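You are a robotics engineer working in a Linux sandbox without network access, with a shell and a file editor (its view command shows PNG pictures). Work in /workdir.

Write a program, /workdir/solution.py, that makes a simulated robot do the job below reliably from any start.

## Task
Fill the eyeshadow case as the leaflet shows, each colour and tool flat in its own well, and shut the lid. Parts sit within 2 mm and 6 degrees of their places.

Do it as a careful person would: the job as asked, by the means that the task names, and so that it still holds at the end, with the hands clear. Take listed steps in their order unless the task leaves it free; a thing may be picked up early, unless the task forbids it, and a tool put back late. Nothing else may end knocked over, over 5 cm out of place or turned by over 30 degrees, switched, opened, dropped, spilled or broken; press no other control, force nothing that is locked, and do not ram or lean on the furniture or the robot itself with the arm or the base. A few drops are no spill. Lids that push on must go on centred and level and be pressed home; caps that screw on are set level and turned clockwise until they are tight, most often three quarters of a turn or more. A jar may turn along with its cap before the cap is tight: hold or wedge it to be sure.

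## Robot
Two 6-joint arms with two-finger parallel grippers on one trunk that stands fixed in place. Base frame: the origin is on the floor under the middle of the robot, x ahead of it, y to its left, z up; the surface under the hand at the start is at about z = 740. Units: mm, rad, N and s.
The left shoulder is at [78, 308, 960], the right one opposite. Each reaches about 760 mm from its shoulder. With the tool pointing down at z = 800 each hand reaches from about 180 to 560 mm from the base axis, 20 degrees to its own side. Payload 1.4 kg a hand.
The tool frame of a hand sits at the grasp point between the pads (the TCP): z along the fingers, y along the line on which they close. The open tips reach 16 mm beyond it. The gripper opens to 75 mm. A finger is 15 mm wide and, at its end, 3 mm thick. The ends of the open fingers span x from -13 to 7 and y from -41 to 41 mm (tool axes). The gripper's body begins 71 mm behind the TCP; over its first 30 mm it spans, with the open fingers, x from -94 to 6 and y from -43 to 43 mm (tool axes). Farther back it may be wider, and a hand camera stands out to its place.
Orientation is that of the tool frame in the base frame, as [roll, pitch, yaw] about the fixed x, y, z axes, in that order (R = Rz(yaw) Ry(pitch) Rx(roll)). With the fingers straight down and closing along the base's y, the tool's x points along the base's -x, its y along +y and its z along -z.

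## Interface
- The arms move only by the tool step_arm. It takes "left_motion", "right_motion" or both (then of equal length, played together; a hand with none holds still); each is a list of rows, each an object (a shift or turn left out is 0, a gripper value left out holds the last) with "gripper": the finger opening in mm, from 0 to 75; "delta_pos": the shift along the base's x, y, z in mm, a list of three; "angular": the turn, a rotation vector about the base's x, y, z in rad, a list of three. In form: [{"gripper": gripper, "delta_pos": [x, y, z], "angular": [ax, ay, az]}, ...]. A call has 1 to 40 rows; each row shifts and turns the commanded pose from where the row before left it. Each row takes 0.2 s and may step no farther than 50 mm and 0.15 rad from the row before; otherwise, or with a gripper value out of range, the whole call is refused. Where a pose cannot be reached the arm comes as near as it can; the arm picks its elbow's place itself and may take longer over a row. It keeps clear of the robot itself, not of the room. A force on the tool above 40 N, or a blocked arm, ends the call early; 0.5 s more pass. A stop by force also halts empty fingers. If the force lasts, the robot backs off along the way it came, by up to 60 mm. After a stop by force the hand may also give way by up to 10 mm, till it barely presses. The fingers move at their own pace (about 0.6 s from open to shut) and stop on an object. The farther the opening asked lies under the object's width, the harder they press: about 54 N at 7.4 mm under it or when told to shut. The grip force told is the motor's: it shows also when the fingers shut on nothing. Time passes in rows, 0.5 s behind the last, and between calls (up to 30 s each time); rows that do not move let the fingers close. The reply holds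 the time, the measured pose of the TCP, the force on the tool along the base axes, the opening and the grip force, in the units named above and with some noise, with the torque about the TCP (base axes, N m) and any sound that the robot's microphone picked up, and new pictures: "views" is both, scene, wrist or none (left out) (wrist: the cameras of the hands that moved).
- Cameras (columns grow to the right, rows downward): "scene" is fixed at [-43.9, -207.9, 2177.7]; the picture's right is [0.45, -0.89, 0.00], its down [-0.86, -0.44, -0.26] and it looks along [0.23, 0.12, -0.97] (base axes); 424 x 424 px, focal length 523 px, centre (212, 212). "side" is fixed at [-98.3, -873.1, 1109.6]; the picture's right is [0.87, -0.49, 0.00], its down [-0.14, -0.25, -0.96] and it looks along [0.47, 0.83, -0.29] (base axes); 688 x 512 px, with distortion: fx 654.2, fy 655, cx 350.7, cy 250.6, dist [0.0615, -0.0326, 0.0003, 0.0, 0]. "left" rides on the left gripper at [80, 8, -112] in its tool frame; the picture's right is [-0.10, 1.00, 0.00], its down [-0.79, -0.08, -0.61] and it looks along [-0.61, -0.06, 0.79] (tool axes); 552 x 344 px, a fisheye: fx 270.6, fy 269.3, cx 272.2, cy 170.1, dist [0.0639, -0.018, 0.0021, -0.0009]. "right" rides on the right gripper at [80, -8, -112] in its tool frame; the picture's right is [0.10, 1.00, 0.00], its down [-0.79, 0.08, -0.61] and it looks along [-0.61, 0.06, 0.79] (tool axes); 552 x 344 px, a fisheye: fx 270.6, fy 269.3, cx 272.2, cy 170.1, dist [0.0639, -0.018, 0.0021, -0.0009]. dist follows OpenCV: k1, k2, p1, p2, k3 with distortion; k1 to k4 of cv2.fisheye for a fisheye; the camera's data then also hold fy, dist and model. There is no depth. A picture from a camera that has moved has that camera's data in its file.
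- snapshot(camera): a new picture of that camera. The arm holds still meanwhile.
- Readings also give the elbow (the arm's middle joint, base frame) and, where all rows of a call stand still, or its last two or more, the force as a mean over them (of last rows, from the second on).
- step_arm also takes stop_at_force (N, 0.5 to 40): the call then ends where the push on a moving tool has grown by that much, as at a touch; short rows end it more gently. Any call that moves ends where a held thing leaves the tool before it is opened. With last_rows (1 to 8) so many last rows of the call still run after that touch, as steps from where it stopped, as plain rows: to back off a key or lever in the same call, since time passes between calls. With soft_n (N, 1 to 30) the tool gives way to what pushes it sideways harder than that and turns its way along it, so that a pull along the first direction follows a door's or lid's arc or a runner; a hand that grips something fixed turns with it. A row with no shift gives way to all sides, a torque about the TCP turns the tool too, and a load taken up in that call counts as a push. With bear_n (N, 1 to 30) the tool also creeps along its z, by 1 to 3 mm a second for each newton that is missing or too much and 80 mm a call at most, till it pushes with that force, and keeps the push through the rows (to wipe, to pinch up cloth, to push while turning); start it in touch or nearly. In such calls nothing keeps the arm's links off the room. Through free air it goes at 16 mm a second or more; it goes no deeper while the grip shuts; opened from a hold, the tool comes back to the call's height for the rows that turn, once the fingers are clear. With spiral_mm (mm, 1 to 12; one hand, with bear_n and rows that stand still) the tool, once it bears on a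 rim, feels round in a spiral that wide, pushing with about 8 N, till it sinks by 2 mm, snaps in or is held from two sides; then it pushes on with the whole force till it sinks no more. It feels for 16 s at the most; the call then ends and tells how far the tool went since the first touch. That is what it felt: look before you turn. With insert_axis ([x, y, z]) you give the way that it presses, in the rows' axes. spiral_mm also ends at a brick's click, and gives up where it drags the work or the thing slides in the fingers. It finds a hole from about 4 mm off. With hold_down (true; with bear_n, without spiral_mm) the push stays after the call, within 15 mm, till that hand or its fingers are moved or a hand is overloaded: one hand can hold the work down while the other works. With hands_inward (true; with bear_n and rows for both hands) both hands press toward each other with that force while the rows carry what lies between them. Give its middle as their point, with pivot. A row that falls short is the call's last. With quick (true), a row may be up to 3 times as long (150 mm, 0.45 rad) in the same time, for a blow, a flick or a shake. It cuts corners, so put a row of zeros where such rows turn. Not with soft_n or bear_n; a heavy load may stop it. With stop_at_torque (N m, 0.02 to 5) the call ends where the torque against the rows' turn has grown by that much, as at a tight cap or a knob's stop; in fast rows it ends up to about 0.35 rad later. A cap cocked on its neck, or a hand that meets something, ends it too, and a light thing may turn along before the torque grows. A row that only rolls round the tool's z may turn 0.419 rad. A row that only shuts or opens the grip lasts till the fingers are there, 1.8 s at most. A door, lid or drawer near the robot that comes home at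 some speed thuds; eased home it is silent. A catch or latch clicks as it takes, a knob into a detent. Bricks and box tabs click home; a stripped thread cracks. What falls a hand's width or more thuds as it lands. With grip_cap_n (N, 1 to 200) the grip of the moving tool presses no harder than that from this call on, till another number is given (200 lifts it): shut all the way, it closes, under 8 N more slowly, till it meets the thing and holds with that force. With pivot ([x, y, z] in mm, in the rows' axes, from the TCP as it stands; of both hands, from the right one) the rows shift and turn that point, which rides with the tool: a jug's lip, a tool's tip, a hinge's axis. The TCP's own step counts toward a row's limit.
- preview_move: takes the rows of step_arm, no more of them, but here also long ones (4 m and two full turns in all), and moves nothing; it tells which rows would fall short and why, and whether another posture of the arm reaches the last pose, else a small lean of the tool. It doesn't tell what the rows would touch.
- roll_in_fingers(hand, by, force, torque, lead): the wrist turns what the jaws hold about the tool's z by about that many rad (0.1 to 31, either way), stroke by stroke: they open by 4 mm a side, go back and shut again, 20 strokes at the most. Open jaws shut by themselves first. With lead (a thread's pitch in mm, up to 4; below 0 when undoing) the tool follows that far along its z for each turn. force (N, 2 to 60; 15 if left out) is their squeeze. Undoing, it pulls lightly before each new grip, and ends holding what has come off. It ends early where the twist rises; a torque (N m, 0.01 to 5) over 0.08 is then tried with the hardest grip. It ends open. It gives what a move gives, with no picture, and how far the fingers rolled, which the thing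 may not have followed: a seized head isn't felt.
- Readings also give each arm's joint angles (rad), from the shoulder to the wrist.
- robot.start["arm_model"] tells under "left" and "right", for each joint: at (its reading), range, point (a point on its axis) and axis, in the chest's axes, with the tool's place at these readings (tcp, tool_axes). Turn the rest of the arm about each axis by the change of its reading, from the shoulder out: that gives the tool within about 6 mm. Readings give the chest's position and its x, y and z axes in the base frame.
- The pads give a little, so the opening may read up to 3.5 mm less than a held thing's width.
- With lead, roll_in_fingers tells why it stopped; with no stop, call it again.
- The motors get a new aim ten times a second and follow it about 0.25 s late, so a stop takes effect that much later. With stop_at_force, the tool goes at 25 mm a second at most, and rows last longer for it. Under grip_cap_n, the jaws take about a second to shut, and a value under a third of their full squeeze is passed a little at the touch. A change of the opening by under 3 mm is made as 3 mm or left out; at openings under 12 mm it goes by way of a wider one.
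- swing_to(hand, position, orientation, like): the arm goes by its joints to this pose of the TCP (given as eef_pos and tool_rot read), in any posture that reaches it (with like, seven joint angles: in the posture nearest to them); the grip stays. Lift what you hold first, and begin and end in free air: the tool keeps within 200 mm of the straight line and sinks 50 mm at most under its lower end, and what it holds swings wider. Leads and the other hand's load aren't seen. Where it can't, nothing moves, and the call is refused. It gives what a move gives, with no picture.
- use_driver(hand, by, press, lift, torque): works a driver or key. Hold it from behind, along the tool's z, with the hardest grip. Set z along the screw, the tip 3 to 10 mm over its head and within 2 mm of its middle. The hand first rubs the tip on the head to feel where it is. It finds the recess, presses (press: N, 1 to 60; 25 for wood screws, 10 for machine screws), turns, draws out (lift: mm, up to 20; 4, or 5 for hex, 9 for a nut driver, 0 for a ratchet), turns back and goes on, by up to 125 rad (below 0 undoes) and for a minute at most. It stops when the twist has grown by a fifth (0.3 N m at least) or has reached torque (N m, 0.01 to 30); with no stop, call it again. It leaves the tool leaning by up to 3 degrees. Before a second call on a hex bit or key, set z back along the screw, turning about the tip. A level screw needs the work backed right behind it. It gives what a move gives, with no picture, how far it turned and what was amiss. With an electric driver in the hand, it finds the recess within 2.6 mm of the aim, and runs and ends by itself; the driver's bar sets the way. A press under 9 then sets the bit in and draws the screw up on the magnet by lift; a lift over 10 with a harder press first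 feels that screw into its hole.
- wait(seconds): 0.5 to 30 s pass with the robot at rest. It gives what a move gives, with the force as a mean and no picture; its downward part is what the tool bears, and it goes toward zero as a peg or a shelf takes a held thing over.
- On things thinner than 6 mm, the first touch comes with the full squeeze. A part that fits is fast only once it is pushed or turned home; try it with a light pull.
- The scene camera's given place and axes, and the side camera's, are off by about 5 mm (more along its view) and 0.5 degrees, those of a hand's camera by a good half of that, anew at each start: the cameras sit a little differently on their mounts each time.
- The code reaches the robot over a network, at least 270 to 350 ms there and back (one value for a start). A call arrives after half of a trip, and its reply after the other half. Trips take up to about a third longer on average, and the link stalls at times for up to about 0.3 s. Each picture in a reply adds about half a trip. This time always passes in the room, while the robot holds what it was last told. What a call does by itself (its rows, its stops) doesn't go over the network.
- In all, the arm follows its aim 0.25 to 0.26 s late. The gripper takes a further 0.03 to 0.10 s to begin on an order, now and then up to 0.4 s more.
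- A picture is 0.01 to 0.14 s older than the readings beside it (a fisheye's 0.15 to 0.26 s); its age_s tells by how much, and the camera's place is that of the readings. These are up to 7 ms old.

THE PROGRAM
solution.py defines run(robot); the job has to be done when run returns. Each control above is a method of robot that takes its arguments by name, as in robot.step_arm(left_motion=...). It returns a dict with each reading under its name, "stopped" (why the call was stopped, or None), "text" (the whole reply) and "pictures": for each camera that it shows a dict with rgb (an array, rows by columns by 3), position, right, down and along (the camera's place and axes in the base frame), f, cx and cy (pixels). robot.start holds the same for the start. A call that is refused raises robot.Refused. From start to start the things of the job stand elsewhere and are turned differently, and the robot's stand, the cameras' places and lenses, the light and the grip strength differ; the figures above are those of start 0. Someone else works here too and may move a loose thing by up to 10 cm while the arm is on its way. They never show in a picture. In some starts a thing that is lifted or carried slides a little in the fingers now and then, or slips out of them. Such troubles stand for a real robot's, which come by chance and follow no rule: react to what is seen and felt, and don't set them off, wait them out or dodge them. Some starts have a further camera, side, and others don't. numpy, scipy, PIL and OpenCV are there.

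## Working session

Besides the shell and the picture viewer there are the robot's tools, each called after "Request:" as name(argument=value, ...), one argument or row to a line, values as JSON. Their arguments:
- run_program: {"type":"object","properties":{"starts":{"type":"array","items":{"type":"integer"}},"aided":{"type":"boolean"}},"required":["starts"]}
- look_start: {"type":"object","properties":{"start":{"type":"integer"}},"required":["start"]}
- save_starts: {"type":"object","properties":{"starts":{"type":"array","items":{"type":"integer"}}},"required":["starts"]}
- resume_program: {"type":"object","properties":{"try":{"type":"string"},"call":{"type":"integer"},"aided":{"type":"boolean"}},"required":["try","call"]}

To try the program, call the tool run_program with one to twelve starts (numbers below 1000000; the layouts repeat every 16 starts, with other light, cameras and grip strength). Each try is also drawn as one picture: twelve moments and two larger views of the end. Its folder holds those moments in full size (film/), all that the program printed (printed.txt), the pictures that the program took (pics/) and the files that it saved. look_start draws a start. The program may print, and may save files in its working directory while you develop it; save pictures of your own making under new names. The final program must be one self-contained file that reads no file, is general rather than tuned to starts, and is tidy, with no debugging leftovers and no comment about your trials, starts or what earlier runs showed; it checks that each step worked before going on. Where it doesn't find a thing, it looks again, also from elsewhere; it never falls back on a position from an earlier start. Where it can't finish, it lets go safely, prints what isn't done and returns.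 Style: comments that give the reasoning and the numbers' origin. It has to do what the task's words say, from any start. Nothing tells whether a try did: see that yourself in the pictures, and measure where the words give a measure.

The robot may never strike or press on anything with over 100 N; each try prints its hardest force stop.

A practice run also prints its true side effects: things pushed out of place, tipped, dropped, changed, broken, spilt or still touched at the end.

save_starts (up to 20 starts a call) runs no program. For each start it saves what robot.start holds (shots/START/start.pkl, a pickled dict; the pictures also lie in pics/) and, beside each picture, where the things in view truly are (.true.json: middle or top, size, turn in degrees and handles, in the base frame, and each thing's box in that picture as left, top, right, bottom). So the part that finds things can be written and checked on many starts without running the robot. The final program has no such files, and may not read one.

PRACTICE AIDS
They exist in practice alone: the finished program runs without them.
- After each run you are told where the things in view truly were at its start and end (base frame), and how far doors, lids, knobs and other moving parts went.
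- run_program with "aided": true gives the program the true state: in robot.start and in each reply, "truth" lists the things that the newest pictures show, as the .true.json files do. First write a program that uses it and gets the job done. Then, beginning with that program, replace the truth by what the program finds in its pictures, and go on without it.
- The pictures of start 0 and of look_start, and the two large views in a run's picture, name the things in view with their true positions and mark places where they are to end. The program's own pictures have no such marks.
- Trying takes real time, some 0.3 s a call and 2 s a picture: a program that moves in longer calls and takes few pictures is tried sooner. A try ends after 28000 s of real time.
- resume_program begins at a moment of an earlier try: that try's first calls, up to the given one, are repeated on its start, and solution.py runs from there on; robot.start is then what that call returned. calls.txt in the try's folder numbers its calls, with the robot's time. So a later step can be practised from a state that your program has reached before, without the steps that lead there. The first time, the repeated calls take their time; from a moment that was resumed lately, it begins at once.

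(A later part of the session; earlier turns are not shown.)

```bash
cd /workdir; cat dev/p3_arm.py; cat dev/p6_move.py
```

```text
# ---------------------------------------------------------------- an arm and its camera

class Arm:
    """An arm's readings and what has been learnt of where it truly is.

    The unknowns, with their likely size: the case's place and yaw as this arm sees it, the zero errors of five
    joints (the swivel's is part of the case's place), the sag of three, and the camera's shift and turn on its
    mount. Angles are in 0.01 rad, so that all are of one order.
    """
    SPREAD = np.array([15, 15, 4, 5] + [2, 2, 4, 4, 4] + [1, 1, 1] + [2.5] * 3 + [0.4] * 3)
    PLAY = np.array([2.5, 0, 0, 0, 1.5, 1.5]) * 1e-3
    FRICTION = np.array([7, 16, 15, 13, 9, 9]) * 1e-3  # rad by which each joint trails its aim
    STIFFNESS = np.array([75, 75, 75, 10, 10, 10]) * 1e3  # N mm per rad between aim and joint
    # The readings give the camera's place only roughly rounded; this is their mean (place, turn in degrees).
    MOUNT = {"left": ([80.1, 7.9, -112.8], [-28.43, -31.38, 91.77]),
             "right": ([80.0, -7.9, -112.9], [-30.56, -27.72, 81.10])}

    def __init__(self, name, start):
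        self.name, self.side = name, 1 if name == "left" else -1
        self.chain = Chain(start["arm_model"][name], np.array(start["chest position"]), np.array(start["chest axes"]))
        self.origin, self.yaw = np.zeros(3), 0.0
        self.errors = np.zeros(len(self.SPREAD))
        self.learnt = self.errors.copy()
        self.board, self.lens = np.full(3, 128.0), None  # the board's colour as last seen, and any one view
        self.lag = np.array([-self.FRICTION, self.FRICTION])
        self.motors = None
        self.read(start)
        self.command, self.opening = self.chain.forward(self.q), min(self.width, 75.0)
        self.adrift = True  # the robot's own idea of the command may differ by some millimetres
        self.steps = 0  # rows since the two were last made to agree
        self.refused = []  # postures that the robot would not take

    def read(self, reply):
        R = Rotation.from_euler("xyz", reply[self.name + "_tool_rot"]).as_matrix()
        motors = self.chain.inverse(np.array(reply[self.name + "_eef_pos"], float), R)[0]
        # A link stays behind until its motor has crossed the play.
        self.q = motors if self.motors is None else np.clip(self.q, motors - self.PLAY, motors + self.PLAY)
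        self.motors = motors
        self.width, self.squeeze = float(reply[self.name + "_grip_width"]), float(reply[self.name + "_grip_force"])

    def bend(self, q, errors):
        """True less read joint angles: the zero errors, and sag that grows with each link's lever."""
        links = np.cumsum(((q - self.chain.at) * self.chain.sense + self.chain.zero)[1:4])
        levers = np.cumsum((np.sin(links) * [0.5, 0.5, 0.5])[::-1])[::-1]
        return 0.01 * np.r_[0, errors[4:7] + errors[9:12] * levers, errors[7:9]]

    def pose(self, q=None, errors=None):
        """The tool's true place and axes."""
        q, errors = self.q if q is None else q, self.errors if errors is None else errors
        p, R = self.chain.forward(q + self.bend(q, errors))
        back = turn([0, 0, -self.yaw - 0.01 * errors[3]])
        return back @ (p - self.origin - errors[:3]), back @ R

    def joints(self, p, R):
        """The readings at which the tool has this pose, and the reach to spare there."""
        forth = turn([0, 0, self.yaw + 0.01 * self.errors[3]])
        q, spare = self.chain.inverse(forth @ p + self.origin + self.errors[:3], forth @ R)
        return q - self.bend(q - self.bend(q, self.errors), self.errors), spare

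    def mount(self, errors=None):
        errors = self.errors if errors is None else errors
        place, turned = self.MOUNT[self.name]
        return place + errors[12:15], turn(0.01 * errors[15:18]) @ turn(rad(turned))

    def camera(self, q, errors=None):
        (p, R), (place, axes) = self.pose(q, errors), self.mount(errors)
        return p + R @ place, R @ axes

    def view(self, picture):
        """A picture just taken, with its camera's true place and the gripper masked."""
        view = View(picture)
        view.q, view.width = self.q.copy(), self.width
        self.place(view)
        board = board_colour(view)
        view.board = self.board = self.board if board is None else board
        return view

    def place(self, view, margin=3):
        view.p, view.R = self.camera(view.q)
        view.hidden[:] = 0
        shapes = [np.array([[7, y, z] for y in (-48, 0, 48) for z in (-100, -57)])]
        for side in (-1, 1):
            inner, outer, rear, knee, heel, pad = finger_corners(view.width, side)
            down = np.array([0, side * 7, -18])
            shapes += [[inner, outer, rear, knee, (rear + pad) / 2],
                       [knee, (rear + pad) / 2, pad, pad + [-20, 0, -22], heel, heel + down, heel + [0, 0, -50]]]
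        for shape in shapes:
            uv = view.pixel(np.array(shape), *self.mount())
            cv2.fillConvexPoly(view.hidden, cv2.convexHull(np.round(uv).astype(np.int32)), 1)
        view.hidden = cv2.dilate(view.hidden, np.ones((2 * margin + 1,) * 2, np.uint8))

    def calibrate(self, case_views, finger_views, reaches):
        """Fit the unknowns to the case's outline and to the fingers' own; gives the share of the first that fits."""
        for reach in reaches:
            fingers, cases = [], []
            for view in finger_views:
                view.p, view.R = self.mount()
                view.hidden[:] = 0
                fingers.append((view, *find_steps(view, finger_outline(view.width), min(reach, 3))))
            for view in case_views:
                self.place(view)
                cases.append((view, *find_steps(view, case_outline(view.p), reach)))

            def misfit(errors):
                # The joints' play blurs the case's evidence, the fingers' is sharp: it is weighted fourfold.
                mount = self.mount(errors)
                return np.concatenate(
                    [((v.pixel(X, *self.camera(v.q, errors)) - uv) * n).sum(1) for v, X, uv, n in cases]
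                    + [4 * ((v.pixel(X, *mount) - uv) * n).sum(1) for v, X, uv, n in fingers])

            self.errors = solve(misfit, self.errors, self.SPREAD, 4.0, max(1.5, reach / 4), rounds=1)
        hits = (np.abs(misfit(self.errors)[:sum(len(c[1]) for c in cases)]) < 1.5).sum()
        return hits / max(1, sum(v.shows(v.pixel(case_outline(v.p)[:, 0]), 6).sum() for v in case_views))

    def trim(self, view, empty):
        """Fit the case's place, and the arm's last errors, to the edges of the case and of these wells in one picture.

        Gives the view relative to the case, or None if the case is not about there.
        """
        spread = np.array([3, 3, 1.5, 0.8, 0.15, 0.15, 0.45, 0.45, 0.25])

        def state(x):
            return case.p + np.r_[x[:2], 0], case.R @ turn(0.01 * x[2] * UP), self.learnt + np.r_[0, 0, x[3], 0, x[4:], np.zeros(9)]

        def eye(x):
            at, axes, errors = state(x)
            p, R = self.camera(view.q, errors)
            return (p - at) @ axes, axes.T @ R

        def attempt(reaches):
            x = np.zeros(len(spread))
            for reach in reaches:
                near.p, near.R = eye(x)
                edge = np.concatenate([case_outline(near.p)] + [well_outline(near.p, name) for name in empty if reach < 4])
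                X, uv, n = find_steps(near, edge, reach)
                x = solve(lambda x: ((near.pixel(X, *eye(x)) - uv) * n).sum(1), x, spread, 1.0, max(0.5, reach / 6), rounds=1)
            hits = (np.abs(((near.pixel(X, *eye(x)) - uv) * n).sum(1)) < 1).sum()
            return hits / max(near.shows(near.pixel(edge[:, 0]), 6).sum(), 30), x

        # A wide search may lock on to the bright things just inside the edge, a narrow one may miss the edge.
        near = copy.copy(view)
        support, x = max(map(attempt, ((5, 3, 2.5), (8, 5, 3, 2.5), (14, 7, 3, 2.5))), key=lambda found: found[0])
        near.p, near.R = eye(x)
        LOG('trim', x, support) #DEV
        if support < 0.5:
            return None
        case.p, case.R, self.errors = state(x)
        view.p, view.R = self.camera(view.q)
        return near

    def base(self):
        return turn([0, 0, -self.yaw - 0.01 * self.errors[3]]) @ (self.chain.base - self.origin - self.errors[:3])

    def bearing(self, p):
        return np.arctan2(*(p - self.base())[1::-1])

    def leeway(self, q):
        """How far the hand is from where the robot, going by its readings, would refuse to take it.

        That is the plate on which the arms stand, their swivels and the post between them (sizes by preview_move).
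        """
        p, R = self.chain.forward(q)
        x, y, z = (p + HAND @ R.T).T
        bx, by, bz = self.chain.base
        plate = outside(np.c_[x - bx, z - bz], np.array([-300, -300]), np.array([116, -58]))
        return min(plate.min(), np.hypot(x - bx, np.abs(y) - abs(by)).min() - 80, np.hypot(x, y).min() - 50)

    def effort(self, p, R):
        """How awkward a pose is: infinite out of reach, growing near the ends of the reach and of the joints."""
        q, spare = self.joints(p, R)
        room = np.minimum(q - self.chain.range[:, 0], self.chain.range[:, 1] - q).min()
        if spare < 2 or room < 0.06 or any(np.abs(q - bad).max() < 0.1 for bad in self.refused):
            return np.inf
        leeway = self.leeway(q) if (turn(self.yaw * UP) @ p + self.origin)[0] < 380 else np.inf
        ends = np.maximum(0, 1 - np.array([spare / 40, room / 0.4, leeway / 30])) ** 2 @ [5, 3, 6]
        return ends + 0.15 * q[5] ** 2 + (np.arccos(np.clip(-R[2, 2], -1, 1)) / 0.6) ** 2 if leeway > 7 else np.inf

    def nearest(self, p, R):
        """Joints for a pose, drawn in toward the base as far as the reach demands."""
        for _ in range(4):
            q, spare = self.joints(p, R)
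            if spare >= 1.5:
                break
            p = p - (2 - spare) * 1.1 * heading(self.bearing(p))
        return np.clip(q, self.chain.range[:, 0] + 0.03, self.chain.range[:, 1] - 0.03)

    def lead(self, change, share=1.0):
        """How far beyond a goal the aim must lie for friction to let each joint get there."""
        return share * np.where(change > 0, self.lag[1] + self.PLAY, self.lag[0] - self.PLAY) * np.tanh(np.abs(change) / 0.002)

    def levers(self, point):
        """How a point that rides with the tool moves with each joint, in mm per rad."""
        p, R = self.pose()
        moved = [self.pose(self.q + 1e-4 * e) for e in np.eye(6)]
        return np.array([at + axes @ ((point - p) @ R) - point for at, axes in moved]) / 1e-4

    def rows(self, aims, opening):
        """Pairs of a row of step_arm and the pose that it commands, along these aims and within a row's limits.

        The robot drops steps of a small fraction of a millimetre, so these are saved up for a later row.
        """
        low = self.chain.range[:, 0] + [0.02, 0.02, 0.06, 0.02, 0.02, 0.02]
        last, (at, axes), pairs = self.aim, self.command, []
        for goal in np.clip(aims, low, self.chain.range[:, 1] - 0.02):
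            p, R = self.chain.forward(goal)
            count = max(np.linalg.norm(p - at) / 47, np.linalg.norm(turn_of(R @ axes.T)) / 0.14)
            for last in np.linspace(last, goal, 2 if count <= 1 else int(1.5 * count) + 2)[1:]:
                p, R = self.chain.forward(last)
                shift, turned = (p - at).round(1), turn_of(R @ axes.T).round(3)
                shift, turned = shift * (np.abs(shift).max() > 0.45), turned * (np.abs(turned).max() > 0.0025)
                at, axes = at + shift, turn(turned) @ axes
                pairs.append(({"delta_pos": shift.tolist(), "angular": turned.tolist(), "gripper": opening}, (at, axes)))
        return pairs

    @property
    def aim(self):
        return self.chain.inverse(*self.command)[0]

    def paced(self, corners, speed):
        """Aims along a polygon in joint space, starting and ending gently; `speed` is the top one in mm a row."""
        fine = np.concatenate([np.linspace(a, b, 8, endpoint=False) for a, b in zip([self.aim, *corners], corners)] + [corners[-1:]])
        poses = [self.chain.forward(q) for q in fine]
        steps = [max(np.linalg.norm(b[0] - a[0]) / speed, np.linalg.norm(turn_of(b[1] @ a[1].T)) / min(0.13, speed / 150), 1e-6)
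                 for a, b in zip(poses, poses[1:])]
        way = np.r_[0, np.cumsum(steps)]
        count = int(np.ceil(way[-1] + min(3, 2 * np.sqrt(way[-1]))))
        pace = np.minimum(np.minimum(np.arange(count), np.arange(count)[::-1]) + 0.5, 3)
        marks = np.cumsum(pace) / pace.sum() * way[-1]
        return np.array([np.interp(marks, way, joint) for joint in fine.T]).T

    def find_fingers(self, view):
        """Slide the mount till the fingers' outline lies on that in the picture, then fit it."""
        edge, best = finger_outline(view.width), (-np.inf, None)
        for dx in np.arange(-9, 9.1, 1.5):
            for dy in np.arange(-8, 8.1):
                self.errors[12:14] = dx, dy
                view.p, view.R = self.mount()
                uv, n = across(view, edge)
                contrast = view.sample(view.grey, uv + 2 * n) - view.sample(view.grey, uv - 2 * n)
                best = max(best, (np.minimum(contrast, 40).sum(), (dx, dy)))
        self.errors[12:14] = best[1]
        self.calibrate([], [view], (3, 3))

    def find_case(self, view, span):
        """Shift and turn the case till its outline has dark inside and light outside."""
        self.place(view, 6)
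        outline = [(cv2.GaussianBlur(view.grey, (0, 0), 2), case_outline(view.p)[::2])]
        shift, yaw, _ = match(view, outline, around(0, span, 4), around(0, span, 4), around(0, span / 400, 0.02), 5)
        self.errors[:3] += turn([0, 0, self.yaw + 0.01 * self.errors[3]]) @ shift
        self.errors[3] += 100 * yaw


# ---------------------------------------------------------------- moving

class Stuck(Exception):
    """A step cannot be done from where things are."""


class Mover:
    """The two arms, moved one at a time while the other waits at its side of the table."""

    def __init__(self, robot):
        self.robot = robot
        self.arms = [Arm(name, robot.start) for name in HANDS]
        self.room, self.busy, self.reply, self.clicked = None, None, robot.start, False

    def note_reply(self, reply):
        self.reply = reply
        self.clicked |= "click" in reply["text"]
        for arm in self.arms:
            arm.read(reply)

    def send(self, arm, aims=(), still=0, opening=None, learn=0.25, **options):
        """Run the arm through these aims, then `still` rows with a new opening if given. False if it ended early."""
        before = arm.q
        pairs = arm.rows(aims, arm.opening) if len(aims) else []
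        arm.opening = arm.opening if opening is None else float(np.clip(opening, 0, 75))
        pairs += [({"gripper": arm.opening}, pairs[-1][1] if pairs else arm.command)] * still
        arm.steps += len(pairs)
        for k in range(0, len(pairs), 40):
            self.note_reply(self.robot.step_arm(**{arm.name + "_motion": [row for row, _ in pairs[k:k + 40]]}, **options))
            # After a stop, or a row that fell short, the robot counts the next shift from about where the tool is.
            if self.reply["stopped"] or "out of reach" in self.reply["text"]:
                LOG('STOPPED', self.reply["stopped"], arm.name, arm.pose()[0], arm.pose()[1][:, 2], np.degrees(arm.q).round()) #DEV
                arm.command, arm.adrift = arm.chain.forward(arm.motors), True
                return False
            arm.command = pairs[k:k + 40][-1][1]
        # A joint that has just moved trails its aim by its friction.
        lag = arm.aim - arm.motors
        for k, way in enumerate((-1, 1)):
            fresh = (way * (arm.q - before) > 0.004) & (not arm.adrift) & (way * lag > 0.1 * arm.FRICTION) & (way * lag < 2.2 * arm.FRICTION)
            arm.lag[k] += learn * fresh * (lag - arm.lag[k])
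        return True

    def anchor(self, arm):
        """In free air: give the command as a whole pose, so that the robot and the program agree on it again."""
        p, R = arm.command
        try:
            self.note_reply(self.robot.swing_to(hand=arm.name, position=p.tolist(), like=self.reply[arm.name + "_joint angles"],
                                                orientation=Rotation.from_matrix(R).as_euler("xyz").tolist()))
            arm.adrift, arm.steps = bool(self.reply["stopped"]), 0
        except self.robot.Refused as why:
            LOG('anchor refused', why) #DEV
            pass

    def look(self, arm):
        """The view of a hand's camera. A picture is older than its readings, so the arm has to have stood still."""
        for _ in range(4):
            before = arm.pose()[0]
            self.send(arm, still=1, learn=0, views="wrist")
            if arm.name in self.reply["pictures"] and np.linalg.norm(arm.pose()[0] - before) < 1.0:
                break
            LOG('not still', arm.pose()[0] - before) #DEV
        pictures = self.reply["pictures"] or self.robot.snapshot(camera=arm.name)["pictures"]
        return arm.view(pictures[arm.name])

    def grip(self, arm, opening):
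        """Move the fingers alone. Their jolt shakes the joints toward the aim, so the aim is first set where they are."""
        self.send(arm, [arm.motors] * 2, still=2, opening=opening, learn=0)

    def glide(self, arm, p, R, speed=12):
        """One short move, with allowance for friction."""
        goal = arm.nearest(p, R)
        return self.send(arm, arm.paced([goal + arm.lead(goal - arm.q, 0.8)], speed), still=1)

    def settle(self, arm, p, R, beyond=0.0):
        """Come down on a pose from 7 mm over it, and go on for `beyond` mm.

        A joint that starts from rest jumps by a millimetre or two, but one that has run for a while trails its
        aim steadily. So each joint backs off and comes in from a known side, those not needed for sinking first.
        Gives by how much the tool misses the pose, or None if the robot did not go through with the move.
        """
        goal = arm.nearest(p, R)
        down = arm.nearest(p - UP, R) - goal
        sinking = np.abs(down) > 0.0008
        way = np.where(sinking, np.sign(down), [1, 1, -1, 1, 1, 1])
        start = goal - way * np.maximum(7 * np.abs(down), 0.006 + 2 * arm.PLAY)
        ahead, behind = arm.lead(way), arm.lead(-way)
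        first = start + np.where((arm.q - start) * way < -0.002, ahead, behind)
        count = max(2, int(np.linalg.norm(arm.pose()[0] - p) / 6))
        aims = [*np.linspace(arm.aim, first, count + 1)[1:], first]
        aims += [start + (goal - start) * np.where(sinking, k / 4, min(k / 2.5, 1)) + ahead for k in (0.3, 1, 2, 3, 4)]
        aims += [goal + ahead + down * sinking * depth for depth in np.linspace(0, beyond, int(np.ceil(beyond / 1.8)) + 1)[1:]]
        if not self.send(arm, aims, still=1, learn=0):
            arm.refused.append(goal)
            return None
        lag = arm.aim - arm.motors
        clean = (way * lag > 0) & (way * lag < 2.5 * arm.FRICTION) & (beyond == 0)
        for k, sense in enumerate((-1, 1)):
            arm.lag[k] += 0.5 * (clean & (way == sense)) * (lag - arm.lag[k])
        LOG('  settle', (arm.pose()[0] - p) @ turn([0, 0, arm.bearing(p)]), (goal - arm.q) * 1e3, (lag * 1e3).round(), sinking * way) #DEV
        return arm.pose()[0] - p

    def drag(self, arm, point, shift, press, pull):
        """Slide a point that touches the case by a few mm, and end with these forces (N) downward and onward.

        The wrist's two soft joints make the shift, and the shoulder bears down. The other joints only take their
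        share of the load, and so stay where their friction holds them.
        """
        levers, move = arm.levers(point), np.zeros(6)
        move[3:5] = np.linalg.solve(levers[3:5, :2].T, shift[:2])
        move[1] = -(move @ levers)[2] / levers[1, 2]
        lead = arm.lead(np.r_[0, -levers[1, 2], 0, move[3:5] / 4, 0])
        pressing = arm.motors + lead * [1, 1, 1, 0, 0, 1] + levers @ (-press * UP) / arm.STIFFNESS
        goal = arm.motors + move + lead + levers @ (pull * unit(shift) - press * UP) / arm.STIFFNESS
        return self.send(arm, np.linspace(pressing, goal, 8), still=2, learn=0)

    def track(self, arm, poses, speed):
        """Follow a path closely, with allowance for friction all along it."""
        way = np.array([arm.nearest(*pose) for pose in poses])
        return self.send(arm, arm.paced(list(way + arm.lead(np.gradient(way, axis=0))), speed), still=1, learn=0)

    def route(self, arm, p, R):
        """Joint poses that lead to a pose, as low as is clear: what slips out on the way should not fall far."""
        (here, axes), goal, width = arm.pose(), arm.nearest(p, R), max(arm.width, arm.opening)
        points = np.concatenate([finger_points(width), body_points(width)])
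        best = (-np.inf, None)
        for height in (-99, 33, 39, 48, 62, 90, 130, 170):
            # It may have to keep in front of the lid, and away from the robot.
            for near, far in ((-np.inf, np.inf), (-np.inf, 20), (-40, 20)):
                ends = [(at + UP * max(0, height - at[2]), a) for at, a in ((here, axes), (p, R))]
                between = [(np.r_[np.clip(at[0], near, far), at[1:]], a) for at, a in ends if not near < at[0] < far]
                corners = [arm.q] + [arm.nearest(*pose) for pose in ends[:1] + between + ends[1:]] + [goal]
                way = [q for a, b in zip(corners[1:-2], corners[2:-1]) for q in np.linspace(a, b, 14)]
                X = np.array([at + points @ a.T for at, a in map(arm.pose, way)])
                gap = np.minimum(self.room.gap(X), X[..., 2] - ground(X, 5)).min(1)
                gap = np.minimum(gap, [arm.leeway(q) + 9 for q in way])
                # The arm strays some 10 mm from a fast path; a held pan hangs 5 mm below the tips.
                spare = gap.min() - min(16, max(gap[0], 6) - 1, max(gap[-1], 6) - 1) if height < 0 else gap.min() - 16
                if spare >= 0 and (height > 0 or gap.min() > 14 or np.linalg.norm(p - here) < 25):
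                    return corners[1:]
                if gap.min() > best[0] + 2 and height > 0:
                    best = (gap.min(), corners[1:])
        LOG('tight route', best[0]) #DEV
        return best[1]

    def travel(self, arm, p, R, opening=None):
        if self.busy not in (None, arm):
            self.park(self.busy)
        self.busy = arm
        if opening is not None:
            arm.opening = float(opening)
        corners = self.route(arm, p, R)
        last = next((c for c in corners[-2::-1] if np.abs(c - corners[-1]).max() > 0.01), arm.q)
        # Coming down, the soft arm is late anyway; the allowance for friction is kept small.
        corners[-1] = corners[-1] + arm.lead(corners[-1] - last, 0.6)
        arrived = self.send(arm, arm.paced(corners, 42), still=1)
        if arrived and (arm.adrift or arm.steps > 150 and arm.opening > arm.width - 2):
            self.anchor(arm)
        elif not arrived and not self.reply["stopped"]:
            arm.refused.append(corners[-1])
        return arrived

    def park(self, arm):
        q = arm.chain.inverse(arm.chain.base * [1, 1, 0] + [170, 190 * arm.side, 930], tool_axes(0.84 * arm.side))[0]
        self.send(arm, arm.paced(self.route(arm, *arm.pose(q)) if self.room else [q], 45))
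        self.busy = None

    def look_at(self, arm, target, distance=175, facing=(), avoid=(), opening=None):
        """A picture of a place. The camera should see the sides `facing`, and `avoid` looking as from these places."""
        place, _ = arm.mount()
        width = arm.opening if opening is None else opening
        options = []
        for yaw in arm.bearing(target) + rad([0, -30, 30, -60, 60, -90, 90, -110, 110]):
            for pitch in rad([0, 15, 30, 42, -18, -36]):
                R = tool_axes(yaw, pitch)
                # The picture is free of the fingers up to 29 degrees from the tool's axis, and wide to the sides.
                for aside in (0, -0.5, 0.5):
                    sight = R @ unit([-0.33, aside, 1])
                    for far in (1, 1.25, 1.6, 2.1):
                        p = target - sight * distance * far - R @ place
                        cost = 3 * (far - 1) + abs(aside) + 0.2 * abs(wrap(yaw - arm.bearing(target)))
                        cost += sum(12 * max(0, 0.75 + sight @ n) for n in facing)
                        cost += sum(14 * max(0, 0.5 - np.linalg.norm(sight - unit(target - eye))) for eye in avoid)
                        options += [(cost, p, R)] * int(22 < p[2] < 260)
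        best = (np.inf,)
        for cost, p, R in sorted(options, key=lambda option: option[0]):
            if cost > best[0]:
                break
            cost += 0.5 * arm.effort(p, R)
            if cost < best[0] and self.room.stand(np.linspace(p + R @ place, target, 20)).min() > 15:
                best = min(best, (cost + 2 * self.room.crowding(p - 10 * UP, R, width), p, R), key=lambda option: option[0])
        if best[0] == np.inf:
            raise Stuck("there is no clear place to look from")
        self.travel(arm, *best[1:], opening)
        return self.look(arm)
```

```bash
cd /workdir; cat dev/p7_plan.py; cat dev/e_lid2.py; cat dev/e_full.py; cat dev/build.py
```

```text
# ---------------------------------------------------------------- choosing grips and places

STEEP = 0.45  # a pan's face is measured only if the cosine of the view on it is over this


def axes_from(y, z):
    return np.c_[np.cross(y, z), y, z]


class Grip:
    """A tool pose (p, R) that takes a thing at the pose `found`, and the thing's width and pose in the fingers."""

    def __init__(self, arm, shape, found, p, R, width, cost, kind):
        self.arm, self.shape, self.found, self.p, self.R = arm, shape, found, p, R
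        self.width, self.cost, self.kind = width, cost, kind
        self.hold(*found, p, R)

    def hold(self, at, axes, p, R):
        self.at, self.axes = (at - p) @ R, R.T @ axes

    def tool(self, at, axes):
        """The tool's pose when the thing has this one."""
        R = axes @ self.axes.T
        return at - R @ self.at, R

    def in_sight(self, margin=0.0):
        """Whether the hand's camera can measure the thing in the fingers."""
        return self.shape.tool or unit(self.arm.mount()[0] - self.at) @ self.axes[:, 2] > STEEP + margin

    def thing(self):
        """The thing's pose now."""
        p, R = self.arm.pose()
        return p + R @ self.at, R @ self.axes


def grounded(fit):
    """Whether a thing lies about level on firm ground, so that the fingertips can feel for its height."""
    return fit.tilt < 0.26 and fit.floor <= 0


def bite(fit, at, normal, R, width):
    """Where the tool, turned so, gets the most of a thing's side between its pads: the place, and a cost."""
    middle = at - normal * HEIGHT / 2
    down = unit(-UP + R[2, 1] * R[:, 1])
    points = np.concatenate([finger_points(width), finger_points(width + fit.shape.slack)]) @ R.T
    starts = middle - R @ [1, 0, TIP] + np.arange(-7, 7.1)[:, None] * np.cross(down, R[:, 1])
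    X = starts[:, None] + points
    if grounded(fit):
        gap, limit = 0.5, ((X - at) @ normal + HEIGHT - fit.shape.bare).min(1) / -(down @ normal)
    else:
        gap, limit = 2, 2 if fit.flat else 4
    deepest = np.minimum((X[..., 2] - ground(X, 2) - gap).min(1) / -down[2], limit)
    places = starts + deepest[:, None] * down
    x, _, z = np.moveaxis((middle + np.arange(-4, 4.1)[:, None] * normal - places[:, None]) @ R, -1, 0)
    # How far points up the thing's side lie within the pad, whose rear edge slants by 48 degrees.
    depth = np.minimum.reduce([TIP - z, 6.2 - x, 0.74 * (x + 4.3) + 0.67 * (TIP - z)])
    held = np.clip(0.4 + depth / 3, 0, 1).sum(1) - 0.01 * np.abs(x[:, 4] - 1)
    if fit.shape.tool and fit.floor != WELL_Z:
        held -= 2 * np.maximum(2.3 - depth[:, 4], 0)
    best = held.argmax()
    # The arm may be off by 5 mm and more, enough to put a finger on an edge of the board or the case.
    X = places[best] + points
    edgy = sum(((X[:, 2] - ground(X, grow) < -1) & (ground(X, grow) > ground(X, 2))).any() for grow in (4, 6, 8, 10)) * grounded(fit)
    return places[best], np.inf if held[best] < 1.8 else 0.4 * max(0, 7 - 1.5 * grounded(fit) - held[best]) ** 2 + edgy


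def grips(room, arm, fit):
    """All ways for an arm to take a thing by two opposite sides."""
    shape = fit.shape
    if shape.tool:
        # A round handle can be taken with any lean about its axis.
        frames = [fit.R @ turn([lean, 0, 0]) for lean in rad([0, 9, -9, 17, -17, 24, -24, 30, -30, 36, -36])]
        sides = [(axes, way * axes[:, 1], HEIGHT, way) for axes in frames for way in (-1, 1)]
        pitches = [0, 12, 24, 35, -12, -24]
    else:
        spin = arm.bearing(fit.p) - np.arctan2(fit.R[1, 0], fit.R[0, 0]) if shape.round and fit.flat else 0.0
        count = 24 if shape.round else 4
        sides = [(fit.R, fit.R @ heading(spin + 2 * np.pi * k / count), 2 * shape.half[k % 2], 0 if shape.round else k)
                 for k in range(count)]
        pitches = [0, 7, 14, 21, 27, 33, 38, 43, 47, 50, -10, -20, -30, -38] if fit.tilt < 0.26 else np.arange(-140, 141, 10)
    for axes, y, width, kind in sides:
        at = fit.p + (axes[:, 2] - fit.R[:, 2]) * HEIGHT / 2
        for pitch in pitches:
            R = axes_from(y, turn(-y * rad(pitch)) @ -axes[:, 2])
            if R[2, 2] > -0.5 or abs(y[2]) > 0.6 or arm.effort(at - R[:, 2] * TIP - 8 * heading(arm.bearing(at)), R) == np.inf:
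                continue
            p, cost = bite(fit, at, axes[:, 2], R, width)
            cost += arm.effort(p, R)
            if cost < np.inf:
                cost += room.crowding(p, R, width + shape.slack, fit.p, low=True)
            if cost < np.inf:
                yield Grip(arm, shape, (at, axes), p, R, width, cost, (kind, pitch))


def lowest(shape, at, axes, z):
    """The place `at`, raised or lowered till the thing's lowest point is at height z."""
    return at + UP * (z - shape.hull(at, axes)[:, 2].min())


class Entry:
    """A way into a well, which leaves a thing only 0.9 mm of play: less than the arm's scatter.

    So the thing comes down tilted by `slope` and some mm short, where its low edge cannot miss the well, and is
    then drawn `ahead` till that edge meets the wall. Let go there, it drops in. All is relative to the case.
    """

    def __init__(self, grip, name, level, slope, walls):
        self.axes, self.walls, self.ahead = turn(np.cross(UP, slope)) @ level, np.array(walls), unit(sum(walls))
        self.at = lowest(grip.shape, WELL[name] + HEIGHT * self.axes[:, 2], self.axes, 0.0)
        self.suit(grip)
        # The pads' rubber does not slide on the case, so the fingertips should stay clear of it.
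        self.cost = 0.6 * max(0, 5.2 - self.headroom) ** 2 + 4 * np.linalg.norm(slope) if self.headroom > 2 else np.inf

    def suit(self, grip):
        """The edge dips till the fingertips meet the case, or the thing's underside the rim."""
        p, R = grip.tool(self.at, self.axes)
        self.headroom = (p + finger_points(grip.width) @ R.T)[:, 2].min()
        self.dip = min(self.headroom, 3.5)

    def pose(self, short=0.0):
        return case.pose(self.at - short * self.ahead - self.dip * UP, self.axes)


SHORT = 4.2


def entries(room, grip, name):
    """Ways to bring a held thing into its well, best first."""
    shape, arm, seat, found = grip.shape, grip.arm, case.seat(name)[0], []
    closing = grip.axes[1]
    if shape.round:
        spins = arm.bearing(seat) - np.arctan2(case.R[1, 0], case.R[0, 0]) + rad([0, -20, 20, -45, 45, -70, 70, -90, 90])
        ways = [(turn(UP * (spin + np.pi / 2 - np.arctan2(closing[1], closing[0]))), [rad(a) * heading(spin) * way for a in (13, 16, 19)],
                 [heading(spin) * way]) for spin in spins for way in (-1, 1)]
    elif shape.tool:
        ways = [(SEATED, [-rad(a) * SEATED[:, 0] for a in (7, 9, 11, 13, 15)], [-SEATED[:, 0]])]
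    else:
        # A corner goes first. The drop from finger to finger is the smaller one, as it lowers a fingertip.
        drops = [np.where(np.abs(closing[:2]) > 0.7, 3.0, drop) / (2 * shape.half) for drop in (4.5, 6.0, 7.5)]
        ways = [(level, [level[:, :2] @ (drop * (a, b)) for drop in drops], [a * level[:, 0], b * level[:, 1]])
                for level in (SEATED, SEATED.T) for a in (-1, 1) for b in (-1, 1)]
    for level, slopes, walls in ways:
        entry = min((Entry(grip, name, level, slope, walls) for slope in slopes), key=lambda e: e.cost)
        entry.cost += arm.effort(*grip.tool(*entry.pose())) if entry.cost < np.inf else 0
        found.append(entry)
    best = np.inf
    for entry in sorted(found, key=lambda e: e.cost):
        entry.cost += np.inf if entry.cost >= best else max(
            room.crowding(*grip.tool(*entry.pose(short)), grip.width + slack, seat, low=True) for short, slack in ((SHORT, 0), (0, 10)))
        best = min(best, entry.cost)
    return sorted((e for e in found if e.cost < np.inf), key=lambda e: e.cost)


def resting_places(room, arms, goal, fit):
    """Free spots on the board for a thing, and their cost by how well one arm reaches both them and the goal."""
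    x, y = np.meshgrid(np.arange(-82, 171, 21.0), np.arange(-315, 316, 21.0))
    X = np.stack([x.ravel(), y.ravel(), np.full(x.size, BOARD_Z + HEIGHT)], 1)
    size = fit.shape.half[0] if fit.shape.round else np.linalg.norm(fit.shape.half)
    gap = np.minimum.reduce([room.gap(X, fit.p), case.distance(X), 10 - outside(X, *BOARD)]) - size
    far = np.min([np.maximum(np.linalg.norm((X - a.base())[:, :2], axis=1), np.linalg.norm((goal - a.base())[:2])) for a in arms], 0)
    cost = (np.maximum(far - 470, 0) / 70) ** 2 + np.linalg.norm(X - fit.p, axis=1) / 300 + 3 * np.maximum(0, 1 - gap / 35) ** 2
    return X[gap > 12], cost[gap > 12]


def landings(fit):
    """The tilts of a thing's seen side at which it may be let go, each with a cost.

    Up to 45 degrees it falls flat. A pan that lies face down cannot be turned that far in one go, since the hand
    only swings through some 90 degrees over the board; it is first stood on its rim, where it has 18 degrees' grace.
    So is, at need, a pan that stands where the hand has no room to lean.
    """
    back = fit.name == "metal"
    flat = [(180 * back + tilt, (tilt / 20) ** 2) for tilt in ([0] if fit.flat and not back else [0, 15, -15, 30, -30, 45, -45])]
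    extra = 5 if back and fit.tilt < 1.3 else 14
    upright = [(way * tilt, extra + ((tilt - 90) / 7) ** 2) for way in (-1, 1) for tilt in (80, 85, 90)]
    return flat + upright * int(back or fit.tilt > 0.9)


def lay_downs(room, grip, spots, tilts, most=4):
    """Ways to set a held thing down on the board with one of these tilts, best first: (cost, its place, its axes).

    Of the free spots the best four are tried, or up to `most` if those won't do.
    """
    arm, shape, found = grip.arm, grip.shape, []
    places, costs = spots
    reach = np.linalg.norm((places - arm.base())[:, :2], axis=1)
    normal = grip.axes[:, 2]
    for tilt, extra in tilts:
        # The thing's normal lies in the plane of the pads; the tool's pitch sets its tilt.
        pitch = wrap(np.arctan2(-normal[0], -normal[2]) + rad(tilt))
        if not rad(-48) < pitch < rad(54):
            continue
        middle = 380 + 160 * np.sin(pitch)
        for tried, k in enumerate(np.argsort(costs + (np.maximum(np.abs(reach - middle) - 100, 0) / 50) ** 2)[:most]):
            if tried >= 4 and any(f[0] < np.inf for f in found):
                break
            for yaw in arm.bearing(places[k]) + rad([0, -45, 45, -90, 90]):
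                axes = tool_axes(yaw, pitch) @ grip.axes
                at = lowest(shape, places[k], axes, BOARD_Z)
                p, R = grip.tool(at, axes)
                drop = max(0, BOARD_Z + 0.5 - (p + finger_points(grip.width) @ R.T)[:, 2].min())
                cost = costs[k] + 0.5 * arm.effort(p, R) + 0.3 * drop + extra
                if cost < min(f[0] for f in found + [(np.inf,)]):
                    found.append((cost + room.crowding(p + drop * UP, R, grip.width + 12, at, low=True), at + drop * UP, axes))
    return sorted((f for f in found if f[0] < np.inf), key=lambda f: f[0])


def shoves(room, arm, fit):
    """Ways to push a flat thing that lies too far off for a grip: (cost, the tool's places at both ends, its axes).

    A push is worth as much as it eases the grip. The farthest things can only be pushed aslant, from their side.
    """
    size, lengths = np.linalg.norm(fit.shape.corners, axis=1).max(), np.arange(0, 81, 5.0)
    # The edges of the shut fingers over their last 30 mm.
    edges = np.array([[x, side * (2.8 + 0.155 * up), TIP - up] for up in range(30) for x in (6.2, -4.3 - 0.74 * up) for side in (-1, 1)])

    def free(way):
        X = fit.p + lengths[1:, None] * way
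        # What it nearly touches already may stay that near; fingers need room beside it in the end.
        clear = (ground(X, size) <= fit.floor) & (ground(X) >= fit.floor) & (X[:, 0] > min(fit.p[0] - 1, BOARD[0, 0]))
        clear &= room.gap(X, fit.p) > min(size + 6, room.gap(fit.p[None], fit.p)[0] - 1)
        return lengths[:np.argmin(np.r_[clear, False]) + 1]

    def trouble(shift):
        moved, others = copy.copy(fit), copy.copy(room)
        moved.p, others.loose = fit.p + shift, [f for f in room.loose if np.linalg.norm(f.p - fit.p) > 14]
        remote = max(0, np.linalg.norm((moved.p - arm.base())[:2]) - 630)
        return min([grip.cost for grip in grips(others, arm, moved)] + [14]) + remote / 10

    bearing, now = arm.bearing(fit.p), trouble(np.zeros(3))
    for way in map(heading, bearing + np.pi + rad([0, -22, 22, -45, 45, -60, 60, -72, 72, -84, 84])):
        aside, starts = np.cross(UP, way), []
        for pitch in rad([20, 30, 38, 44, 48, 51, 53, 55, 58]):
            # A flat face of the fingers, their front or a back, stands square to the push.
            z = tool_axes(bearing, pitch)[:, 2]
            face = unit(way - UP * (way @ z) / z[2])
            for R in (axes_from(y, z) for y in (face, -face, np.cross(z, face))):
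                # Of that face only the strip below the thing's top can push, so its middle has to meet the thing.
                X = edges @ R.T
                X = X[X[:, 2] < X[:, 2].min() + HEIGHT]
                strip = (X @ aside)[X @ way > (X @ way).max() - 1.5]
                # If the reach is short, a face that overhangs may come down on the thing's far edge.
                for gap in (7, 1, -4, -9) if face[2] < -0.5 else (7,):
                    p = fit.p - way * (size + gap + (X @ way).max()) - aside * (strip.min() + strip.max()) / 2
                    p[2] = fit.floor - X[:, 2].min()
                    cost = arm.effort(p, R) + 0.2 * max(0, 16 - np.ptp(strip)) + 0.25 * (7 - gap)
                    starts += [(cost, p, R, gap)] * int(cost < np.inf and tip_height(p, R, 0) > -0.5)
        gains = [(trouble(length * way) - now + 0.02 * length, length) for length in free(way)[:1:-2] if starts]
        for gain, length in sorted(gains)[:2]:
            for cost, p, R, gap in starts if gain < -1 else ():
                end = p + (length + gap) * way
                if tip_height(end, R, 0) > -0.5:
                    crowding = max(room.crowding(at, R, 0, fit.p, low=True) for at in np.linspace(p, end, 4))
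                    yield gain + cost + crowding + 0.3 * arm.effort(end, R), p, end, R


def tip_height(p, R, width):
    """How far the fingers are from the ground under them."""
    X = p + finger_points(width) @ R.T
    return (X[:, 2] - ground(X)).min()


STRADDLE = 60.0  # the opening round the lid's side, which is 8 mm deep with its skirt


def straddle(arm, angle, radius, ahead):
    """A tool pose with a finger on either face of the lid, coming in over the lid's side edge.

    The fingers point inward, `ahead`, and the more down the lower the lid is, so that the hand stays off the board.
    They roll only three quarters as far as the lid turns, which keeps the wrist within its range.
    """
    share = angle / LID_OPEN
    z = unit([ahead + 0.2 * share, -arm.side, 0.55 * share - 0.95])
    rolled = np.pi / 2 + 0.75 * (angle - np.pi / 2)
    across_lid = arm.side * np.array([np.sin(rolled), 0, np.cos(rolled)])
    R = axes_from(unit(np.cross(np.cross(z, across_lid), z)), z)
    # Both tips are 18 mm or more inside the edge, and the lid's plane runs midway between the fingers' ends.
    inset = 18 + abs(R[1, 1]) * STRADDLE / 2
    p = HINGE + radius * np.array([-np.cos(angle), 0, np.sin(angle)]) + [0, arm.side * (CASE[1] - inset / 2), 0]
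    return case.pose(p + z * (inset / 2 / abs(z[1]) - TIP), R)

CAP=400; LIDPICS=1
def experiment(robot):
    w=which(robot); LOG('layout',w)
    j=Job(robot); station_only(j,[])
    k=min((0,1),key=lambda k:j.arms[k].effort(*straddle(j.arms[k],LID_OPEN,120,.4)))
    if w in (5,4,9): k=1-k
    arm=j.arms[k]; j.calibrate(arm); j.arms=[arm]
    LOG('shut',j.shut()); j.trim(arm,j.look_at(arm,case.p,220)); LOG('case',case.p,np.degrees(case.R[1,0])); j.park(arm)
CAP=3900
import glob,sys,re,os
os.chdir(os.path.dirname(os.path.abspath(__file__)))
src=''.join(open(f).read() for f in sorted(glob.glob('p[0-9]_*.py')))
if 'final' in sys.argv: src=''.join(l for l in src.splitlines(True) if '#DEV' not in l)
else: src+=open('devtail.py').read()+''.join(open(f).read() for f in sys.argv[1:])
compile(src,'s','exec'); open('../solution.py','w').write(src); print(len(src.splitlines()),'lines')
```

```bash
cd /workdir; cat dev/devtail.py; cat dev/t_far.py; cat runs/021_start90/calls.txt | head -70; ls runs/021_start90 runs/021_start90/pics | head -60
```

```text
# ---- development recorder
import pickle as _pk, traceback as _tb, time as _tm
np.set_printoptions(suppress=True,precision=2,linewidth=250)
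_S=dict(n=0,t=0,views=[],f=None,truth={})
def _fmt(a):
    if isinstance(a,(float,np.floating)): return f'{a:.2f}'
    if isinstance(a,(list,tuple)): return '('+' '.join(_fmt(x) for x in a)+')'
    return str(a)
def LOG(*a):
    if _S['f']: _S['f'].write(f"{_S['n']} {_S['t']:.0f} "+' '.join(_fmt(x) for x in a)+'\n'); _S['f'].flush()
class _Rec:
    def __init__(s,r): s._r=r; s.start=r.start; s.Refused=r.Refused
    def __getattr__(s,k):
        f=getattr(s._r,k)
        def g(**kw):
            if _S['t']>globals().get('CAP',1500): raise KeyboardInterrupt('CAP')
            r=f(**kw); _S['n']+=1; _S['t']=r.get('time_s',_S['t'])
            for h in HANDS:
                if h+'_contact_force' in r: _S[h+'F']=np.round(r[h+'_contact_force'])
            for t in r.get('truth') or []: _S['truth'][t['name']]=t
            odd=[l for l in r['text'].split('\n') if l.strip() and not l.startswith(('left_','right_','chest','time_s','left joints allow','right joints allow','stops so far','truth'))]
            if odd and k!='snapshot': LOG('TEXT',[l[:260] for l in odd])
            return r
        return g
_view=Arm.view
def _v(self,pic):
    v=_view(self,pic); v.call=_S['n']; v.hand=self.name; _S['views'].append(dict(call=_S['n'],hand=self.name,q=v.q,width=v.width,errors=self.errors.copy(),learnt=self.learnt.copy(),board=v.board,case=(case.p.copy(),case.R.copy()),filled=list(_S['job'].room.filled),meta={k:x for k,x in pic.items() if k!='rgb'})); return v
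Arm.view=_v
_init=Mover.__init__
def _i(self,robot): _init(self,robot); _S['job']=self
Mover.__init__=_i
_run=run
def run(robot):
    _S['f']=open('log.txt','w'); t=_tm.process_time()
    try: (globals().get('experiment') or _run)(_Rec(robot))
    except KeyboardInterrupt: LOG('CAP'); print('cap')
    except Exception: LOG(_tb.format_exc()); print(_tb.format_exc()[-500:])
    LOG('END cpu',_tm.process_time()-t)
    j=_S['job']; st={k:v for k,v in robot.start.items() if k!='pictures'}
    _pk.dump(dict(start=st,views=_S['views'],origin=j.arms[0].origin,yaw=j.arms[0].yaw,leaflet=j.room.leaflet if j.room else None,learnt={a.name:a.learnt for a in j.arms},truth=_S['truth']),open('rec.pkl','wb'))
def which(robot):
    "layout number, dev only"
    import sys; sys.path.insert(0,'/workdir')
    best=(1e9,-1)
    for s in range(16):
        st=_pk.load(open(f'/workdir/shots/{s}/start.pkl','rb'))
        best=min(best,(np.abs(np.array(st['left_eef_pos'])-robot.start['left_eef_pos']).sum()+np.abs(np.array(st['right_eef_pos'])-robot.start['right_eef_pos']).sum(),s))
    return best[1]
def station_only(j,hands,survey=False):
    for arm in j.arms: j.park(arm)
    p,yaw,leaflet,score=find_station(j.robot.snapshot(camera="scene")["pictures"]["scene"])
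    for arm in j.arms: arm.origin,arm.yaw=p,yaw
    j.room=Room(leaflet,[arm.base() for arm in j.arms])
    for k in hands: j.calibrate(j.arms[k])
from lib import *
sys.path.insert(0,'..')
from tr import truth
class FakeRobot: pass
def setup(s):
    S=pickle.load(open(f'../shots/{s}/start.pkl','rb')); r=FakeRobot(); r.start=S; j=Job(r)
    p,yaw,leaf,sc=find_station(S['pictures']['scene'])
    for a in j.arms: a.origin,a.yaw=p,yaw
    j.room=Room(leaf,[a.base() for a in j.arms]); T=truth(s); F={}
    for n,t in T.items():
        n=n.replace(' eyeshadow pan','').replace('deep ','').replace(' pan',''); c=turn([0,0,-yaw])@(np.array(t['centre'])-p); c[2]+=.5
        if t['tilt']>3: continue
        f=Fit.__new__(Fit); f.shape=SHAPE[n]; f.R=turn([0,0,rad(t['yaw'])-yaw]); f.floor=BOARD_Z if c[2]>-10 else TABLE_Z; f.p=np.r_[c[:2],f.floor+9]; f.flat=True; f.name=n; f.tilt=0; F[n]=f
    return j,F
if __name__=='__main__':
  for s in range(16):
    j,F=setup(s)
    for n,f in F.items():
        a=min(j.arms,key=lambda a:np.linalg.norm((f.p-a.base())[:2])); r=np.linalg.norm((f.p-a.base())[:2])
        if r>615:
            c=min([g.cost for g in grips(j.room,a,f)],default=np.inf)
            print(s,n,f.p.round(),'r',round(r),'bearing',round(np.degrees(a.bearing(f.p))),'edge',round(float(outside(f.p,*BOARD))),'leaflet gap',round(float(j.room.fixed(f.p))),'grip',round(c,1))
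1 2.9 s step_arm
2 5.8 s step_arm
3 6.1 s snapshot
4 11.8 s step_arm
5 12.8 s swing_to
6 13.9 s step_arm
7 16.1 s step_arm
8 17.2 s step_arm
9 20.1 s step_arm
10 21.2 s step_arm
11 25.1 s step_arm
12 26.1 s step_arm
13 30.4 s step_arm
14 31.4 s step_arm
15 36.6 s step_arm
16 37.7 s step_arm
17 43.7 s step_arm
18 44.8 s step_arm
19 48.9 s step_arm
20 49.9 s step_arm
21 52.9 s step_arm
22 53.9 s step_arm
23 79.7 s step_arm
24 80.7 s step_arm
25 86.1 s step_arm
26 87.2 s step_arm
27 94.7 s step_arm
28 95.7 s step_arm
29 102.4 s step_arm
30 103.5 s swing_to
31 104.5 s step_arm
32 109.0 s step_arm
33 111.6 s step_arm
34 112.7 s step_arm
35 113.9 s step_arm
36 115.1 s step_arm
37 121.2 s step_arm
38 123.6 s step_arm
39 124.6 s step_arm
40 127.7 s step_arm
41 132.2 s step_arm
42 141.0 s step_arm
43 144.6 s step_arm
44 147.7 s step_arm
45 149.8 s step_arm
46 150.9 s swing_to
47 151.9 s step_arm
48 156.4 s step_arm
49 159.1 s step_arm
50 160.1 s step_arm
51 161.3 s step_arm
52 167.4 s step_arm
53 169.9 s step_arm
54 170.9 s step_arm
55 174.0 s step_arm
56 178.4 s step_arm
57 187.4 s step_arm
58 191.1 s step_arm
59 194.1 s step_arm
60 196.3 s step_arm
61 197.3 s swing_to
62 198.4 s step_arm
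63 203.5 s step_arm
runs/021_start90:
calls.txt
film
film.png
log.txt
pics
printed.txt
rec.pkl
solution.py

runs/021_start90/pics:
000_left.json
000_left.png
000_right.json
000_right.png
000_scene.json
000_scene.png
000_side.json
000_side.png
004_scene.json
004_scene.png
008_left.json
008_left.png
010_left.json
010_left.png
013_left.json
013_left.png
016_left.json
016_left.png
019_left.json
019_left.png
022_left.json
022_left.png
025_left.json
025_left.png
028_left.json
028_left.png
030_left.json
030_left.png
034_left.json
034_left.png
037_left.json
037_left.png
040_left.json
040_left.png
044_left.json
044_left.png
048_left.json
048_left.png
049_left.json
049_left.png
050_left.json
050_left.png
055_left.json
055_left.png
066_left.json
066_left.png
070_left.json
070_left.png
071_left.json
```

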